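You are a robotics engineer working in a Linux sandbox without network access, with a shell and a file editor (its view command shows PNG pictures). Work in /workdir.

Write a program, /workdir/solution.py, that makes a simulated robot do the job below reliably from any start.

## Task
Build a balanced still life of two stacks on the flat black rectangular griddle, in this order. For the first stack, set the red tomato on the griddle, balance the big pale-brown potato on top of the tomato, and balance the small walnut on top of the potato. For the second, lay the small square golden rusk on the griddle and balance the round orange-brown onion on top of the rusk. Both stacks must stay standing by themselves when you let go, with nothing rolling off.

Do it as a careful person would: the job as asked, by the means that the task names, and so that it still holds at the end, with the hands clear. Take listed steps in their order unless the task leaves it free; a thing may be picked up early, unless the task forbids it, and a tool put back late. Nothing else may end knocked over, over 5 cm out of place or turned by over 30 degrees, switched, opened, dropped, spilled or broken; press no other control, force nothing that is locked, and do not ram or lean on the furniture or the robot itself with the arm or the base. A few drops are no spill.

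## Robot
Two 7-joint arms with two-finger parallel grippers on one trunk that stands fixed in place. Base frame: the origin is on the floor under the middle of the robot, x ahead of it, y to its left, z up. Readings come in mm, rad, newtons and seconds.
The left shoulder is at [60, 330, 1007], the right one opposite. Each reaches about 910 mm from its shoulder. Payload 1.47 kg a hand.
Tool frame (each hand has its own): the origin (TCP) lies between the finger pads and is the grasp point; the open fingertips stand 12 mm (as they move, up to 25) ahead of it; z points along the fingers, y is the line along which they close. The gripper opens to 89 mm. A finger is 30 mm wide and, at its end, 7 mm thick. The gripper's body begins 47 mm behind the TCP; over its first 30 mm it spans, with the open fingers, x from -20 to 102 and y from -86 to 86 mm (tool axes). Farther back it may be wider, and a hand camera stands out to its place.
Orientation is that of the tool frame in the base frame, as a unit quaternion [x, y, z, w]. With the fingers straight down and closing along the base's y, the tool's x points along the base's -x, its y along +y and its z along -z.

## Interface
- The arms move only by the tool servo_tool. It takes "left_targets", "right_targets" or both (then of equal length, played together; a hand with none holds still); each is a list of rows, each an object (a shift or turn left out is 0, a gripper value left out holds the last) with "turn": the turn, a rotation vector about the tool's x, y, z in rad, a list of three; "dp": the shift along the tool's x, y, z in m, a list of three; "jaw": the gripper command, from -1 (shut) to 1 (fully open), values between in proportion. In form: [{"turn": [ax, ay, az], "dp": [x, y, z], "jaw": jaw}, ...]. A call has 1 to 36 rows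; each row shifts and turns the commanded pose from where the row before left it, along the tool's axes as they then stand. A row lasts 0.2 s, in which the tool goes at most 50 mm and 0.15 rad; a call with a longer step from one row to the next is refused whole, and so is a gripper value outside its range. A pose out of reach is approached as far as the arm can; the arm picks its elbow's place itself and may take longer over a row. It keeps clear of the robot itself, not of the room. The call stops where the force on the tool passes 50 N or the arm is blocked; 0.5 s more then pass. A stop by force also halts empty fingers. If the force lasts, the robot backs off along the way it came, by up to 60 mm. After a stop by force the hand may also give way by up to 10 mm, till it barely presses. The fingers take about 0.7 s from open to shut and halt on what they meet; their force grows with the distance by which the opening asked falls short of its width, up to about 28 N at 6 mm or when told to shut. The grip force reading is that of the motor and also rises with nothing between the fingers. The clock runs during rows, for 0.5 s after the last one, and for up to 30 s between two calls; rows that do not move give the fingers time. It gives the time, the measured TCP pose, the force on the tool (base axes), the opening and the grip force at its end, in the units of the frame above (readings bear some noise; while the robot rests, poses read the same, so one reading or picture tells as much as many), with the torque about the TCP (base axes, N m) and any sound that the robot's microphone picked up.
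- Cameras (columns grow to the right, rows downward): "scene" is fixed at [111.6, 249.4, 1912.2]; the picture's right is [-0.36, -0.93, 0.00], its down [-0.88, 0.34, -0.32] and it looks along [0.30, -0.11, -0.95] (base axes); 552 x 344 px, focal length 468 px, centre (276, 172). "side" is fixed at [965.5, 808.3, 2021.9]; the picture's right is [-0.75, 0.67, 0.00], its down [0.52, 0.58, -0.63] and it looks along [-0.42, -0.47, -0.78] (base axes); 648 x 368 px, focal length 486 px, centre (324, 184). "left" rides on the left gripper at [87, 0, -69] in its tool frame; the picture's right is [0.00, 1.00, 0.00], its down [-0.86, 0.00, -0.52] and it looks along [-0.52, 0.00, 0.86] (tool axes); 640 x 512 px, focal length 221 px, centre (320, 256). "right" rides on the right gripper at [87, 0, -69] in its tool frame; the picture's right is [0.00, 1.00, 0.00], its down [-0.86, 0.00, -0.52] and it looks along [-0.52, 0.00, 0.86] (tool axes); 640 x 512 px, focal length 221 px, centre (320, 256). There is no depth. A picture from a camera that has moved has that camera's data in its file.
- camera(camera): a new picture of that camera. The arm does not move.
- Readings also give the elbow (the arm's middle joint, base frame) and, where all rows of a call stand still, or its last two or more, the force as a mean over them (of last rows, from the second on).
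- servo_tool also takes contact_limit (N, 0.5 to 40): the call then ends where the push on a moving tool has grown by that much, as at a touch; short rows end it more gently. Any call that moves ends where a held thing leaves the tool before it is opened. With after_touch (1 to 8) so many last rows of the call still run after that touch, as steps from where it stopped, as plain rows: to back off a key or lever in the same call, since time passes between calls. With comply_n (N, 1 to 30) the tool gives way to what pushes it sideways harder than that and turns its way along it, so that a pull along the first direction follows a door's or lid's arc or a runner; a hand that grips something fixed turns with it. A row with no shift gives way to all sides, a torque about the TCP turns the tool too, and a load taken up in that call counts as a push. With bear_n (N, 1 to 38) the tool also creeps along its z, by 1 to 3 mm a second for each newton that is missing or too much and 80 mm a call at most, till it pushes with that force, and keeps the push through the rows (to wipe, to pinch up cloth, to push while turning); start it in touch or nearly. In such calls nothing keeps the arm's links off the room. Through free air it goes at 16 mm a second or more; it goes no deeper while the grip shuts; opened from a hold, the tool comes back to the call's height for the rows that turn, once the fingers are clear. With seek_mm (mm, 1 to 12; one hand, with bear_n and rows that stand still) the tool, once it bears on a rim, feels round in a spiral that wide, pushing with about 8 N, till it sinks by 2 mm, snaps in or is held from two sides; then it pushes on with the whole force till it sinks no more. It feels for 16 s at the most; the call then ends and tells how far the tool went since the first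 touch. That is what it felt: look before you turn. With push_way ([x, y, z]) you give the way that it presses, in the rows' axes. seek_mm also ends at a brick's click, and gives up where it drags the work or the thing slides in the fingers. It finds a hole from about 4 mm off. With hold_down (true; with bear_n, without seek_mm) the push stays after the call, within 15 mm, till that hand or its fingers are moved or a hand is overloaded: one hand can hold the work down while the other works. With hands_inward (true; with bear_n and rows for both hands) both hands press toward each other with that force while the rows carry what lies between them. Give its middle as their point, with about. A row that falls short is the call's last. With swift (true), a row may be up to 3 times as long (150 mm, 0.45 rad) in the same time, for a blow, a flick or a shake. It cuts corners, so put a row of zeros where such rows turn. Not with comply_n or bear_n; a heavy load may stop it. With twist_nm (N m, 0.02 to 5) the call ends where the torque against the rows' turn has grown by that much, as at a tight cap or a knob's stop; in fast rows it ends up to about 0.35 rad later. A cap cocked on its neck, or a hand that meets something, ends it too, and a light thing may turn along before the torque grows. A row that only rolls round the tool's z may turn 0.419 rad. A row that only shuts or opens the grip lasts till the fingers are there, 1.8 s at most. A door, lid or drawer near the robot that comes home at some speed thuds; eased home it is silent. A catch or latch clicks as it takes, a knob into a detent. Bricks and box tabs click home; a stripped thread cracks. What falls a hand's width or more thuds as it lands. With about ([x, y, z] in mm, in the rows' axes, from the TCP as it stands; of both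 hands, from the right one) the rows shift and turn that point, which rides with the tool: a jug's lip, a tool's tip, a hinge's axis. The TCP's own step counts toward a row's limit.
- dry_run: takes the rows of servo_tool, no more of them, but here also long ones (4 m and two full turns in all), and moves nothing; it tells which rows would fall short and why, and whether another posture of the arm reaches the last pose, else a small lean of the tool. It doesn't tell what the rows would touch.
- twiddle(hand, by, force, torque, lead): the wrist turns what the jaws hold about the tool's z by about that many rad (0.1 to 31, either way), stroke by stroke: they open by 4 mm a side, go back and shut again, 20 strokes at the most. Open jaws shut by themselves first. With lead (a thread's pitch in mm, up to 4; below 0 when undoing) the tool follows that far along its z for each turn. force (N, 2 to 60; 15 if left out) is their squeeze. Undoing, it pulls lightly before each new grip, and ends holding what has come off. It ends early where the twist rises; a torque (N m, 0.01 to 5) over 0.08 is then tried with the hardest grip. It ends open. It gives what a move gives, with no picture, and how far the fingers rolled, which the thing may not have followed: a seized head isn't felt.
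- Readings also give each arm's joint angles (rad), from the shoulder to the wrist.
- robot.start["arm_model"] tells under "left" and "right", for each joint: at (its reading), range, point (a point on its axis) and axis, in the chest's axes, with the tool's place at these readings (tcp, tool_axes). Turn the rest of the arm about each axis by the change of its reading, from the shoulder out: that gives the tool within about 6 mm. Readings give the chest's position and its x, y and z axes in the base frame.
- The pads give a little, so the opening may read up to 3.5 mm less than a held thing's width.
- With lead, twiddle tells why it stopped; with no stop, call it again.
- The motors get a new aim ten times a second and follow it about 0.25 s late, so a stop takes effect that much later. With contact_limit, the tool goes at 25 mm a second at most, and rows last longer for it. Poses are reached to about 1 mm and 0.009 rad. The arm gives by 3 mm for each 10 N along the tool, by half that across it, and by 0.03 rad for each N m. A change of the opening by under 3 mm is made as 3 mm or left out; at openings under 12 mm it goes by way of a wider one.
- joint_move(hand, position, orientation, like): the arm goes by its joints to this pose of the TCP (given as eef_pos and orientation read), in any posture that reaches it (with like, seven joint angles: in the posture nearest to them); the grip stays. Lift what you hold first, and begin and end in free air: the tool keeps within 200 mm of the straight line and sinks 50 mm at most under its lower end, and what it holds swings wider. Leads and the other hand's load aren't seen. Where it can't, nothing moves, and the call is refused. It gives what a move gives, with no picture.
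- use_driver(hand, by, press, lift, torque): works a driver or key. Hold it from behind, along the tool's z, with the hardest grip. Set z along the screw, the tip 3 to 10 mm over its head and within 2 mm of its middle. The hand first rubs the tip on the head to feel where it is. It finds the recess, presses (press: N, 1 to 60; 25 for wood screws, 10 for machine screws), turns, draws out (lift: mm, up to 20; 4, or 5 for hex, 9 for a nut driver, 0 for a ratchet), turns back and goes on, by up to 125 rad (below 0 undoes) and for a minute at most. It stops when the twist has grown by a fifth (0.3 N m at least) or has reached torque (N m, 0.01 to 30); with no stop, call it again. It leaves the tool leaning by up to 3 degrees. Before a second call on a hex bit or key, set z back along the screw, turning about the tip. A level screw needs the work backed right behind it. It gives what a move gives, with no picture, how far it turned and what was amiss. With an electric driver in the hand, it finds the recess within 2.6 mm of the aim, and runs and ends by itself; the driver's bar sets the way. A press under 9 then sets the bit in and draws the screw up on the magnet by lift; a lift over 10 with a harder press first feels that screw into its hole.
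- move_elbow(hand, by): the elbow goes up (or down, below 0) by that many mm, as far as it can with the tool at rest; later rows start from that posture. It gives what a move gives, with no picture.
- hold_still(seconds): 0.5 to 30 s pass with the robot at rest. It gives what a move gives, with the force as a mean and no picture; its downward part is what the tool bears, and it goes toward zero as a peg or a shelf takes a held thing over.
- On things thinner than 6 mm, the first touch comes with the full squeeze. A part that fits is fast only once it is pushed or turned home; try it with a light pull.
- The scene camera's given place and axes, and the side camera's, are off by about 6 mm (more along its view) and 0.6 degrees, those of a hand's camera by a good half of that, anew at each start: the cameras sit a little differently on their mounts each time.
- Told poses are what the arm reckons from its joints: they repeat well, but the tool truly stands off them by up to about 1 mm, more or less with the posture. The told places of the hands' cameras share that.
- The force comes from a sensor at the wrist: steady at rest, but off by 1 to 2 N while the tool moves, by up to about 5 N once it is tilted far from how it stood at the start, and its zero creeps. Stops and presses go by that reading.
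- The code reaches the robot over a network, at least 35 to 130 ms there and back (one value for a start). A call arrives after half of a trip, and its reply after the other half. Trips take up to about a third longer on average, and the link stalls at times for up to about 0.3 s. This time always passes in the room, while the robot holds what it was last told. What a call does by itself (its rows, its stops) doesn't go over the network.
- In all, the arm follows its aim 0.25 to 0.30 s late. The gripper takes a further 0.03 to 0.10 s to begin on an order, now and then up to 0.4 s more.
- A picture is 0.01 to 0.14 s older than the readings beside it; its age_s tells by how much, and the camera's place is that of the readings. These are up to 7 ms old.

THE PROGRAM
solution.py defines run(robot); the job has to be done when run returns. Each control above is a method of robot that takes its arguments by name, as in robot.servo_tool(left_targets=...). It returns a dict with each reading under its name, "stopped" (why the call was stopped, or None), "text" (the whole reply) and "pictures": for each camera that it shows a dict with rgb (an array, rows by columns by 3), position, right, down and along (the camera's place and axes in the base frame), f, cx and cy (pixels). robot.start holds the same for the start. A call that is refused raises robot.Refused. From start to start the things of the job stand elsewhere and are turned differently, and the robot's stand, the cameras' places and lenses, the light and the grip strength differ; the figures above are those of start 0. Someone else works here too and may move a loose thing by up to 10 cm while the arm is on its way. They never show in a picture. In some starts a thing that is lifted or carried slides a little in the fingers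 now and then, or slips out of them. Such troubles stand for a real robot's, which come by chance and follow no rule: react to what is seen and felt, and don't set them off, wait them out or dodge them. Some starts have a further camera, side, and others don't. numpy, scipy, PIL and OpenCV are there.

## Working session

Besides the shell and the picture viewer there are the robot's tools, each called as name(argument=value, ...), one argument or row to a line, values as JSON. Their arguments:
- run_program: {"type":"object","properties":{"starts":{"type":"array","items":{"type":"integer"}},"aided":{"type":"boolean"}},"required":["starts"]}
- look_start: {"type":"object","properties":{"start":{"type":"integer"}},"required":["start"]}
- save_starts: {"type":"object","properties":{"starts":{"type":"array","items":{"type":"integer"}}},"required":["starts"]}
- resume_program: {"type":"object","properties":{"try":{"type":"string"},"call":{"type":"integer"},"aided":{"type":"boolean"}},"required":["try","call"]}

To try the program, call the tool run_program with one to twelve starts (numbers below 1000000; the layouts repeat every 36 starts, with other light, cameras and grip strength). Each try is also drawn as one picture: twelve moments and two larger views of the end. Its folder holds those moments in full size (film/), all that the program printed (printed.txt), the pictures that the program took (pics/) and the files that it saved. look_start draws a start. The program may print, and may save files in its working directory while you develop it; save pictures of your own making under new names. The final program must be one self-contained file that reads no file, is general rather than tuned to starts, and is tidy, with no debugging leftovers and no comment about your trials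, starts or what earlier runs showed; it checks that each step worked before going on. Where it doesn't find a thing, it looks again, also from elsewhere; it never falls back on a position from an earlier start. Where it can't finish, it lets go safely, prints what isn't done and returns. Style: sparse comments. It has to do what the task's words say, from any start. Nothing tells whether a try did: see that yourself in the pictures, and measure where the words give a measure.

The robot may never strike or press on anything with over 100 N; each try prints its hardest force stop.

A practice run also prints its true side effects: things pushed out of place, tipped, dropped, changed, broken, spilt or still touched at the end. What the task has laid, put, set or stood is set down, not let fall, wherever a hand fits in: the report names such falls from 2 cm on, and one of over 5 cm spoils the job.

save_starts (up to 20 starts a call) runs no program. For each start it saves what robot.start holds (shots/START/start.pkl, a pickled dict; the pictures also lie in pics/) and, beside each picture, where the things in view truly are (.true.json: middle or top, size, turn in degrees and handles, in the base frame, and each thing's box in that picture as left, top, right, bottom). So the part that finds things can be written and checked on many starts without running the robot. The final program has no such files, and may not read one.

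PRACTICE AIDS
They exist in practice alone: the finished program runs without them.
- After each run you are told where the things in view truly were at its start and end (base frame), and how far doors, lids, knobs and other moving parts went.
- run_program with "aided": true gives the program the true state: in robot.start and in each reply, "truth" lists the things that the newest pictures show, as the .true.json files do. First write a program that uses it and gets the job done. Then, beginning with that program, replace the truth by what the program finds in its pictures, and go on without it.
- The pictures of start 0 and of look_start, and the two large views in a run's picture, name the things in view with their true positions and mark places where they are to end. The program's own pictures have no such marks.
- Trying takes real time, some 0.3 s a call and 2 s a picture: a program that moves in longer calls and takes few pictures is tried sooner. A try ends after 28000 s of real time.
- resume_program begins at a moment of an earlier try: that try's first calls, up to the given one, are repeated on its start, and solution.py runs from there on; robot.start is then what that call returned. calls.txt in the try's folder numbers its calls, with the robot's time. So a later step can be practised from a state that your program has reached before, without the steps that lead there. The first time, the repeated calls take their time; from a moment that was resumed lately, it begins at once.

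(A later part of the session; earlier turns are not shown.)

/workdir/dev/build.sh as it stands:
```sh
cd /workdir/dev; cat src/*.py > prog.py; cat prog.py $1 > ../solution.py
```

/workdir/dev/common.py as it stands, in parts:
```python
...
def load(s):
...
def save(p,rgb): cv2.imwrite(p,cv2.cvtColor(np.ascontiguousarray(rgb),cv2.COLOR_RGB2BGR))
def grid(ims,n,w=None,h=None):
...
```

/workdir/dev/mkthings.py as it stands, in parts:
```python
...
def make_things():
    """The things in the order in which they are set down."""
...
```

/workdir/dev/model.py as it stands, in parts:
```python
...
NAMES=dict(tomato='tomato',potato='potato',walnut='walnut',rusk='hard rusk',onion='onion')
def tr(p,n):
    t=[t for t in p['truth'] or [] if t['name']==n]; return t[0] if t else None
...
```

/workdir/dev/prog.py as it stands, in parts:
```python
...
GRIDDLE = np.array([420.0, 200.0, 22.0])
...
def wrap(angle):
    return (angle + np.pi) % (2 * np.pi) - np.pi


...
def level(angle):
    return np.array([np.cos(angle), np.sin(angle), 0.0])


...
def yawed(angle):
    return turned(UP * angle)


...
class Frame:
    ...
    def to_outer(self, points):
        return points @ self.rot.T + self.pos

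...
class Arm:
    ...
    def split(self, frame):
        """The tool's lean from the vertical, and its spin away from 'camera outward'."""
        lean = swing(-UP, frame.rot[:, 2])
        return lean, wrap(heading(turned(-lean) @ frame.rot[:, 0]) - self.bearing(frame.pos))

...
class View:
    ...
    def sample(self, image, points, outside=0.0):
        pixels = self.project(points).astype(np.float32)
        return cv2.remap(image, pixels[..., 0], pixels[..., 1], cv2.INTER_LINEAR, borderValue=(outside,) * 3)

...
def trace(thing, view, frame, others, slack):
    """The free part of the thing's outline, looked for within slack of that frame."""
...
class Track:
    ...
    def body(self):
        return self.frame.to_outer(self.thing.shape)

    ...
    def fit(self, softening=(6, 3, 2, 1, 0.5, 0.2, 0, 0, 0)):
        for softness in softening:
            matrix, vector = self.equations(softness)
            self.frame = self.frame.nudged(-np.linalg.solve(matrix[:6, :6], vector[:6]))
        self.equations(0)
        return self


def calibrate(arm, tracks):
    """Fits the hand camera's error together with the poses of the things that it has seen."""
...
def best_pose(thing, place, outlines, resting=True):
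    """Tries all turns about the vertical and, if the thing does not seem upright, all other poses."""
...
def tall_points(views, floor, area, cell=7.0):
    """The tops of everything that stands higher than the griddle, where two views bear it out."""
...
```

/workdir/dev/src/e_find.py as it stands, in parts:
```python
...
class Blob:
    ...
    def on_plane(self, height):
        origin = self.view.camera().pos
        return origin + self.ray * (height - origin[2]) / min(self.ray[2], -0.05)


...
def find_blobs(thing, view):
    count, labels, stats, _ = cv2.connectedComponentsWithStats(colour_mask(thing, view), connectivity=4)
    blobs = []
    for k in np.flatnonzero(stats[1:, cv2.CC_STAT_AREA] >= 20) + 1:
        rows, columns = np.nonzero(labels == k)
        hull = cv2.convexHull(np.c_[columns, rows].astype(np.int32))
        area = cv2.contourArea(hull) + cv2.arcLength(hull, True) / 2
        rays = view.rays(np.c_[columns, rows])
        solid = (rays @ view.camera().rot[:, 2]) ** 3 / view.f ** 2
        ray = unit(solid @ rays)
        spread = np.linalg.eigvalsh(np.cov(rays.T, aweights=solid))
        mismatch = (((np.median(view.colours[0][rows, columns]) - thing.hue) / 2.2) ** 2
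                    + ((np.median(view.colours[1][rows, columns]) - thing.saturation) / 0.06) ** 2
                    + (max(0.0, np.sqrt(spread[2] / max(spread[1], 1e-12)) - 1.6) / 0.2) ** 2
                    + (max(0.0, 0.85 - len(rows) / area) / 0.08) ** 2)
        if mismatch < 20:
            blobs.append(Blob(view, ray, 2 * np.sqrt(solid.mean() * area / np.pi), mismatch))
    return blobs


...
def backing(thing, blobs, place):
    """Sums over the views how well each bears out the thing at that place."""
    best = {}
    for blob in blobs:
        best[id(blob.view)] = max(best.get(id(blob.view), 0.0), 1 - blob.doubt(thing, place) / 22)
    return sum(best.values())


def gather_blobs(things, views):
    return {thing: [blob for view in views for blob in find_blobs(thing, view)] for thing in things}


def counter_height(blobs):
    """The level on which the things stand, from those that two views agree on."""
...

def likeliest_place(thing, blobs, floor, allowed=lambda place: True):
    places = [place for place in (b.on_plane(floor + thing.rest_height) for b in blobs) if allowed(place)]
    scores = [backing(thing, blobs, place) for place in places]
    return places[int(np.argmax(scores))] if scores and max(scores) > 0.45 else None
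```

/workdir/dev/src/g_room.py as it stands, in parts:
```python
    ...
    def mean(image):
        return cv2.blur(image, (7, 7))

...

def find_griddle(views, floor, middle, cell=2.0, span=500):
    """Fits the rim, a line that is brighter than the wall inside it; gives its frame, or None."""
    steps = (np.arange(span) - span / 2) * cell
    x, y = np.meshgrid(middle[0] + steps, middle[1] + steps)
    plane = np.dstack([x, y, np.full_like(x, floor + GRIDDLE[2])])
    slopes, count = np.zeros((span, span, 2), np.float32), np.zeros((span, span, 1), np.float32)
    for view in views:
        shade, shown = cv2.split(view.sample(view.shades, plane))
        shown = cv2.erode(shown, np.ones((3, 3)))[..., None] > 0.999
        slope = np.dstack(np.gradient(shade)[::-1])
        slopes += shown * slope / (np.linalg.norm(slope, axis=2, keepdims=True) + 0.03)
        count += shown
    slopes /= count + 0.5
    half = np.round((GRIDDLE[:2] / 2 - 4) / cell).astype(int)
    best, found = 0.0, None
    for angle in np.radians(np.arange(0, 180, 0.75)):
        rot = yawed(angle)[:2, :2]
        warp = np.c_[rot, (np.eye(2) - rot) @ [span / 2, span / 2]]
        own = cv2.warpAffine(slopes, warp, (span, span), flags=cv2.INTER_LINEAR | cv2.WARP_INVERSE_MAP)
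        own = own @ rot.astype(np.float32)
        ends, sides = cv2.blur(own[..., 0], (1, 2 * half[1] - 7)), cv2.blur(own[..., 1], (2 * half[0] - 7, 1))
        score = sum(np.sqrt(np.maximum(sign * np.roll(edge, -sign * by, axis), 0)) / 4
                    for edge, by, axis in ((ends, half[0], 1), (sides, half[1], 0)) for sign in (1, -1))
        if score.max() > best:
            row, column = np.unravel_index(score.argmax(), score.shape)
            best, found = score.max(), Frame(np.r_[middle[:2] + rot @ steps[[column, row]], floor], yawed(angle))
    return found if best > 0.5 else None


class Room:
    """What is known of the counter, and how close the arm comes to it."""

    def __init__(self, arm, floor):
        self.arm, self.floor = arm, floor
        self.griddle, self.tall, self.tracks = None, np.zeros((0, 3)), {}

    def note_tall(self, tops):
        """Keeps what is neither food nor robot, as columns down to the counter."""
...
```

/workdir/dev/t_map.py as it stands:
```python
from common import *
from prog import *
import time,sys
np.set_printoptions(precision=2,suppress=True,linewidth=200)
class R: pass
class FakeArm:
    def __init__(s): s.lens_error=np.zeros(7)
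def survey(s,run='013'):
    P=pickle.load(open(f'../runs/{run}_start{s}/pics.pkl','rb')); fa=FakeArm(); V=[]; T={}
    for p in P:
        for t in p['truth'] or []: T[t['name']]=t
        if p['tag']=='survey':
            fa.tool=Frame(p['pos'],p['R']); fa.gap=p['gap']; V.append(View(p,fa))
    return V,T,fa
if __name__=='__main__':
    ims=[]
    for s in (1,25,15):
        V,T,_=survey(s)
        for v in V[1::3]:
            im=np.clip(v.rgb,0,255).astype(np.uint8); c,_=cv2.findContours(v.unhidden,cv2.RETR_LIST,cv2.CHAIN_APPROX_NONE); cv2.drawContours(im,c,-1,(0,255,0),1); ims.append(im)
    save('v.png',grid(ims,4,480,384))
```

View /workdir/dev/v.png

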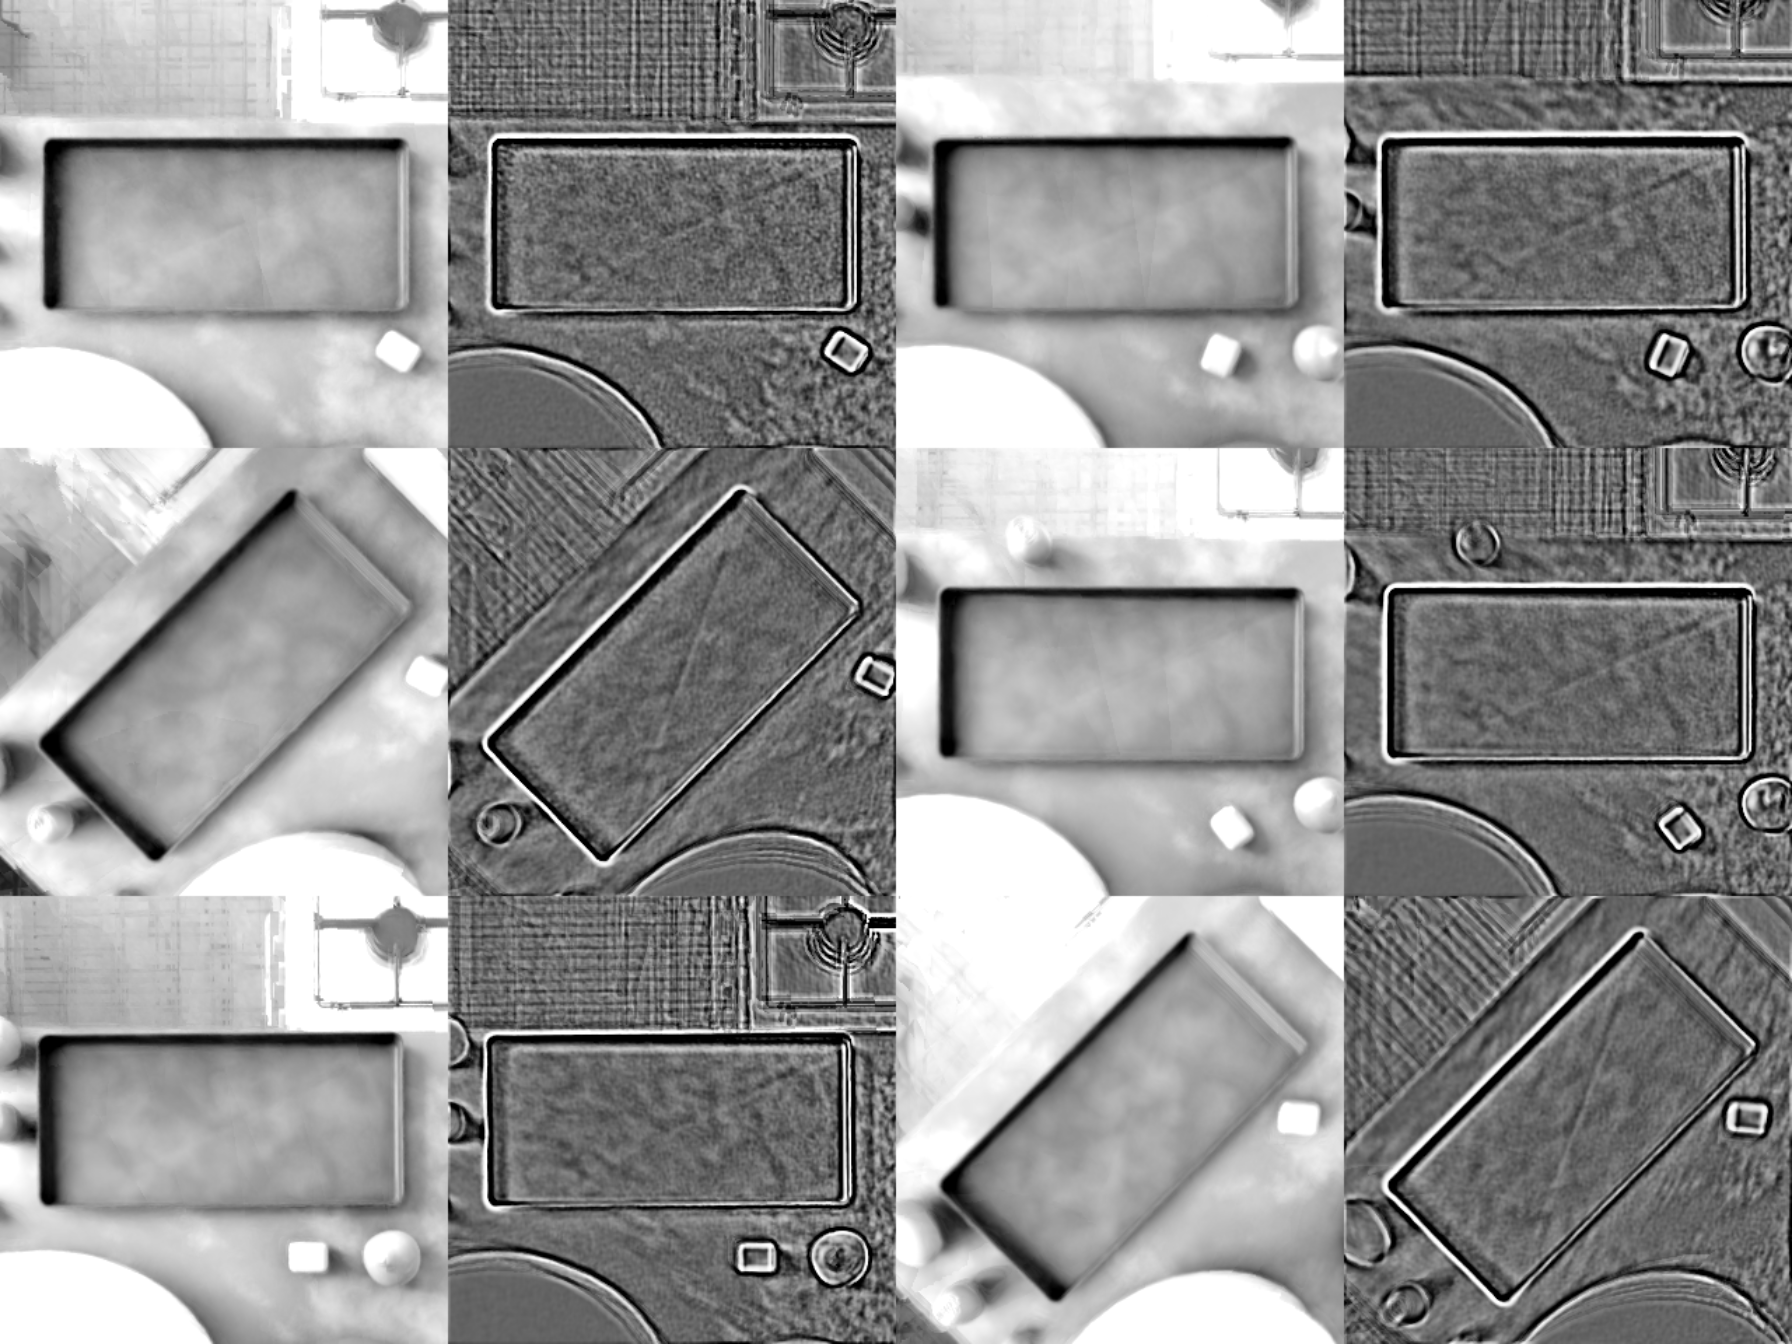

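```bash
cd /workdir/dev; python - <<'E'
import re
p='src/g_room.py'; s=open(p).read()
a=s.index('def find_griddle'); b=s.index('class Room')
s=s[:a]+'''def find_griddle(views, floor, middle, cell=2.0, span=460):
    """Fits the rim, a thin bright line on all four sides; gives the griddle's frame, or None."""
    steps = (np.arange(span) - span / 2) * cell
    x, y = np.meshgrid(middle[0] + steps, middle[1] + steps)
    plane = np.dstack([x, y, np.full_like(x, floor + GRIDDLE[2])])
    ridges, count = np.zeros((2, span, span), np.float32)
    for view in views:
        shade, shown = cv2.split(view.sample(view.shades, plane))
        shown = cv2.erode(shown, np.ones((5, 5))) > 0.999
        ridge = -cv2.Laplacian(cv2.GaussianBlur(shade, (0, 0), 0.7), cv2.CV_32F, ksize=3)
        ridges += shown * ridge / (abs(ridge) + 0.1)
        count += shown
    ridges /= count + 0.5
    half = np.round((GRIDDLE[:2] / 2 - 2) / cell).astype(int)
    best, found = 0.12, None
    for angle in np.radians(np.arange(0, 180, 0.5)):
        rot = yawed(angle)[:2, :2]
        warp = np.c_[rot, (np.eye(2) - rot) @ [span / 2, span / 2]]
        own = cv2.warpAffine(ridges, warp, (span, span), flags=cv2.INTER_LINEAR | cv2.WARP_INVERSE_MAP)
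        ends = cv2.dilate(cv2.blur(own, (1, 2 * half[1] - 7)), np.ones((1, 3)))
        sides = cv2.dilate(cv2.blur(own, (2 * half[0] - 7, 1)), np.ones((3, 1)))
        score = np.prod([np.maximum(np.roll(edge, sign * by, axis), 0) for sign in (1, -1)
                         for edge, by, axis in ((ends, half[0], 1), (sides, half[1], 0))], axis=0)
        score = cv2.blur(score, (3, 3))
        if score.max() ** 0.25 > best:
            row, column = np.unravel_index(score.argmax(), score.shape)
            best = score.max() ** 0.25
            found = Frame(np.r_[middle[:2] + rot @ steps[[column, row]], floor], yawed(angle))
    print("griddle %.2f" % best)
    return found


'''+s[b:]
open(p,'w').write(s)
p='src/e_find.py'; s=open(p).read()
a=s.index('def likeliest_place')
s=s[:a]+'''def likeliest_places(blobs, ground, taken=()):
    """Gives each thing the free place that the views bear out best, the surest first."""
    guesses = []
    for thing, own in blobs.items():
        for blob in own:
            place = blob.on_plane(ground + thing.rest_height)
            guesses.append((backing(thing, own, place), thing, place))
    places = {}
    for score, thing, place in sorted(guesses, key=lambda guess: -guess[0]):
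        free = all(np.linalg.norm(place - other) > 28 for other in [*taken, *places.values()])
        if score > 0.45 and free and thing not in places:
            places[thing] = place
    return places


'''
s=s.replace('''        rows, columns = np.nonzero(labels == k)
''','''        rows, columns = np.nonzero(labels == k)
        if edges[rows, columns].sum() > 0.35 * np.sqrt(len(rows)):
            continue
''').replace('''    blobs = []
    for k in np.flat''','''    edges = cv2.morphologyEx(np.pad(view.unhidden, 1), cv2.MORPH_GRADIENT, np.ones((3, 3)))[1:-1, 1:-1]
    blobs = []
    for k in np.flat''')
open(p,'w').write(s)
E
sed -i 's/hue=12.5//' mkthings.py; grep -n 'Thing("' mkthings.py
cat > t_room.py <<'E'
from t_map import *
from model import NAMES
for s in (1,2,15,21,25,29):
    V,T,fa=survey(s); t0=time.time(); th=make_things(); B=gather_blobs(th,V); z=counter_height(B); tr={}
    P=likeliest_places(B,z)
    for t in th:
        O=[trace(t,v,Frame(P[t]),[P[o]+o.shape*1.1 for o in th if o is not t],20) for v in V]; O=[o for o in O if o and o.share>.4]
        tr[t]=best_pose(t,P[t],O,False)
    calibrate(fa,list(tr.values())); fl=np.median([k.body[:,2].min() for k in tr.values()])
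    t1=time.time(); g=find_griddle(V,fl,np.mean(list(P.values()),0)); G=T['iron griddle']
    print(s,'z %.1f floor %.1f'%(z,fl),fa.lens_error*[1,1,1,100,100,100,1],'griddle',g and (g.pos-G['centre'])[:2],g and round(np.degrees(g.yaw)-G['yaw'],1),'t %.1f %.1f'%(t1-t0,time.time()-t1))
    print('    ',' | '.join('%d %s %d %.1f'%(len(k.outlines),(k.frame.pos-T[NAMES[t.name]]['centre']).round(1),np.degrees(wrap(k.frame.yaw-np.radians(T[NAMES[t.name]]['yaw']))),k.fit((0,)).error) for t,k in tr.items()))
    for sub in (V[5:6],V[8:10],V[::4]):
        g=find_griddle(sub,fl,np.mean(list(P.values()),0)); print('    sub',g and (g.pos-G['centre'])[:2])
E
sh build.sh; python t_room.py
```

```text
56:    tomato = Thing("tomato", 12.5, (-12, 20), 0.77, 0.02, 0.0, (-2.5, -1.0, (-0.15, -0.02, 1.0)))
57:    potato = Thing("potato", 35.8, (30, 46), 0.43, 0.02, 0.0, (3.0, 0.0, (0.11, 0.07, 1.0)), tomato)
58:    walnut = Thing("walnut", 30.0, (22, 37), 0.46, 0.05, np.pi, base=potato)
59:    rusk = Thing("rusk", 33.7, (29.5, 43), 0.57, 0.01, 0.0, (0.0, 0.0, UP))
60:    onion = Thing("onion", 24.9, (17, 30), 0.62, 0.07, 0.4, base=rusk)
griddle 0.63
1 z 887.4 floor 889.8 [-0.56 -0.18  2.43  0.01  0.33 -0.05  0.07] griddle [ 0.41 -1.99] 0.0 t 2.4 0.9
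     10 [-0.  -0.7  1. ] -5 1.5 | 7 [-0.1 -1.4  1. ] -1 1.2 | 10 [ 0.5 -0.6  0.7] 1 1.0 | 5 [ 0.6 -0.7 -1. ] 179 0.8 | 3 [ 0.6 -0.6 -3.3] -1 1.0
griddle 0.30
    sub [-203.59 -327.99]
griddle 0.51
    sub [-3.59 -1.99]
griddle 0.60
    sub [-1.59 -1.99]
griddle 0.66
2 z 885.7 floor 890.3 [ 1.11 -3.28 -2.1   0.55 -0.24 -0.55 -0.02] griddle [-0.67 -1.79] 0.0 t 2.5 0.9
     11 [-0.8 -0.8  1.1] -16 1.9 | 9 [-1.  -1.2  0.9] -3 1.7 | 11 [-0.  -1.3  1.7] 5 1.2 | 7 [-0.7 -2.2  0.2] 0 1.6 | 4 [-2.1 -3.6  1.6] -2 1.2
griddle 0.25
    sub [ -80.67 -119.79]
griddle 0.53
    sub [-2.67 -1.79]
griddle 0.59
    sub [-2.67 -1.79]
griddle 0.56
15 z 887.0 floor 887.5 [ 1.91 -1.42  2.67 -0.1   0.09 -0.12  0.14] griddle [-2.76  1.46] 180.0 t 2.7 0.9
     8 [-2.5  2.7 -1.6] 10 1.7 | 9 [-0.8  1.  -0.2] -2 1.4 | 12 [-2.2  2.  -1.8] 3 0.9 | 8 [ 0.2  3.  -3.1] -179 0.8 | 5 [ 0.9  2.3 -4.8] 0 1.0
griddle 0.44
    sub [-1.94  1.58]
griddle 0.43
    sub [-1.35  2.88]
griddle 0.48
    sub [-1.94  1.58]
griddle 0.73
21 z 887.7 floor 889.6 [ 0.4  -0.57  0.52  0.    0.17  0.23  0.16] griddle [-2.3  -1.21] 0.0 t 2.4 0.9
     10 [-0.6 -0.8  0.5] 1 1.6 | 8 [-0.7 -2.   0.5] -2 1.0 | 11 [-0.1 -0.6 -0.3] 4 1.0 | 9 [ 0.5 -0.8 -1.7] 0 0.8 | 5 [-0.1 -1.1 -1.4] -1 1.0
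griddle 0.18
    sub [-102.3    -1.21]
griddle 0.62
    sub [-2.3  -1.21]
griddle 0.62
    sub [-2.3  -1.21]
griddle 0.58
25 z 887.3 floor 890.8 [-1.07 -1.91 -3.61  0.1   0.24 -0.64 -0.04] griddle [-1.73 -2.94] 0.0 t 2.6 0.8
     12 [ 0.3 -0.5  1.4] -5 1.4 | 9 [ 0.2 -0.7  1.9] 0 0.8 | 12 [0.6 0.1 1.2] 2 0.8 | 9 [ 0.1 -1.3  0.9] -179 0.8 | 5 [ 0.4 -1.3 -0.1] -1 0.9
griddle 0.30
    sub [-267.73 -280.94]
griddle 0.52
    sub [-1.73 -2.94]
griddle 0.25
    sub [-149.73 -308.94]
griddle 0.50
29 z 886.8 floor 884.0 [-5.83 -1.67  2.53  0.12  0.09 -0.31  0.14] griddle [1.22 1.8 ] 180.0 t 2.8 0.9
     11 [ 1.9  1.6 -3.6] -5 1.5 | 9 [-0.1  1.1 -6.1] -2 1.6 | 12 [ 1.1  2.4 -4.9] 1 0.9 | 9 [ 3.2  1.5 -5.5] 179 0.8 | 6 [ 3.9  1.1 -6.3] 1 0.9
griddle 0.40
    sub [-0.2   0.38]
griddle 0.36
    sub [-0.2   3.21]
griddle 0.46
    sub [1.22 1.8 ]
```

```bash
cd /workdir/dev; cat > t_tall.py <<'E'
from t_map import *
def draw(tops,T,lo=(0,-500),hi=(1300,800),k=0.4):
    im=np.zeros((int((hi[0]-lo[0])*k),int((hi[1]-lo[1])*k),3),np.uint8)
    px=lambda p:(int((hi[1]-p[1])*k),int((hi[0]-p[0])*k))
    for p in tops:
        c=cv2.applyColorMap(np.uint8([[np.clip((p[2]-890)/250*255,0,255)]]),cv2.COLORMAP_JET)[0,0][::-1]; cv2.circle(im,px(p),1,tuple(int(v) for v in c),-1)
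    for n,t in T.items():
        F=Frame(np.array(t['centre']),yawed(np.radians(t['yaw'])))
        if n in('iron griddle','plastic tub'): P=F.to_outer(np.array([[1,1,0],[1,-1,0],[-1,-1,0],[-1,1,0]])*np.array(t['size'])/2)
        else: P=F.to_outer(np.array([level(a) for a in np.arange(24)*np.pi/12])*np.array(t['size'])/2)
        cv2.polylines(im,[np.array([px(p) for p in P])],True,(255,255,255),1)
    return im
if __name__=='__main__':
  ims=[]
  for s in (1,2,15,21,25,29):
    V,T,fa=survey(s); t0=time.time()
    tops=tall_points(V,889,np.array([[100,-500],[1300,800.]])); print(s,len(tops),time.time()-t0)
    ims.append(draw(tops,T))
  save('v.png',grid(ims,3))
  import pickle; d=pickle.load(open('../runs/013_start1/start.pkl','rb')); print(np.array(d['arm_model']['left']['range']))
  print({n:(t['size'],t['foot_top_z']) for n,t in T.items()})
E
python t_tall.py
```

```text
1 1453 9.617414712905884
2 1386 8.603528499603271
15 859 7.700365304946899
21 1417 8.915394067764282
25 1476 9.006322622299194
29 947 9.021901369094849
[[-3.05  3.05]
 [-2.02  2.06]
 [-3.05  3.05]
 [-0.05  3.16]
 [-3.05  3.05]
 [-1.66  3.11]
 [-3.05  3.05]]
{'tomato': ([46.0, 50.0, 44.0], [885.0, 937.0]), 'iron griddle': ([420.0, 200.0, 22.0], [890.0, 912.0]), 'potato': ([85.0, 59.0, 49.0], [890.0, 939.0]), 'walnut': ([37.0, 31.0, 30.0], [890.0, 920.0]), 'hard rusk': ([45.0, 36.0, 24.0], [890.0, 914.0]), 'onion': ([66.0, 66.0, 62.0], [881.0, 959.0]), 'roaster lid': ([360.0, 253.0, 98.0], [956.0, 1053.0]), 'oval roaster': ([360.0, 253.0, 66.0], [890.0, 956.0]), 'stock pot': ([310.0, 230.0, 170.0], [890.0, 1060.0]), 'plastic tub': ([200.0, 160.0, 90.0], [890.0, 980.0])}
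```

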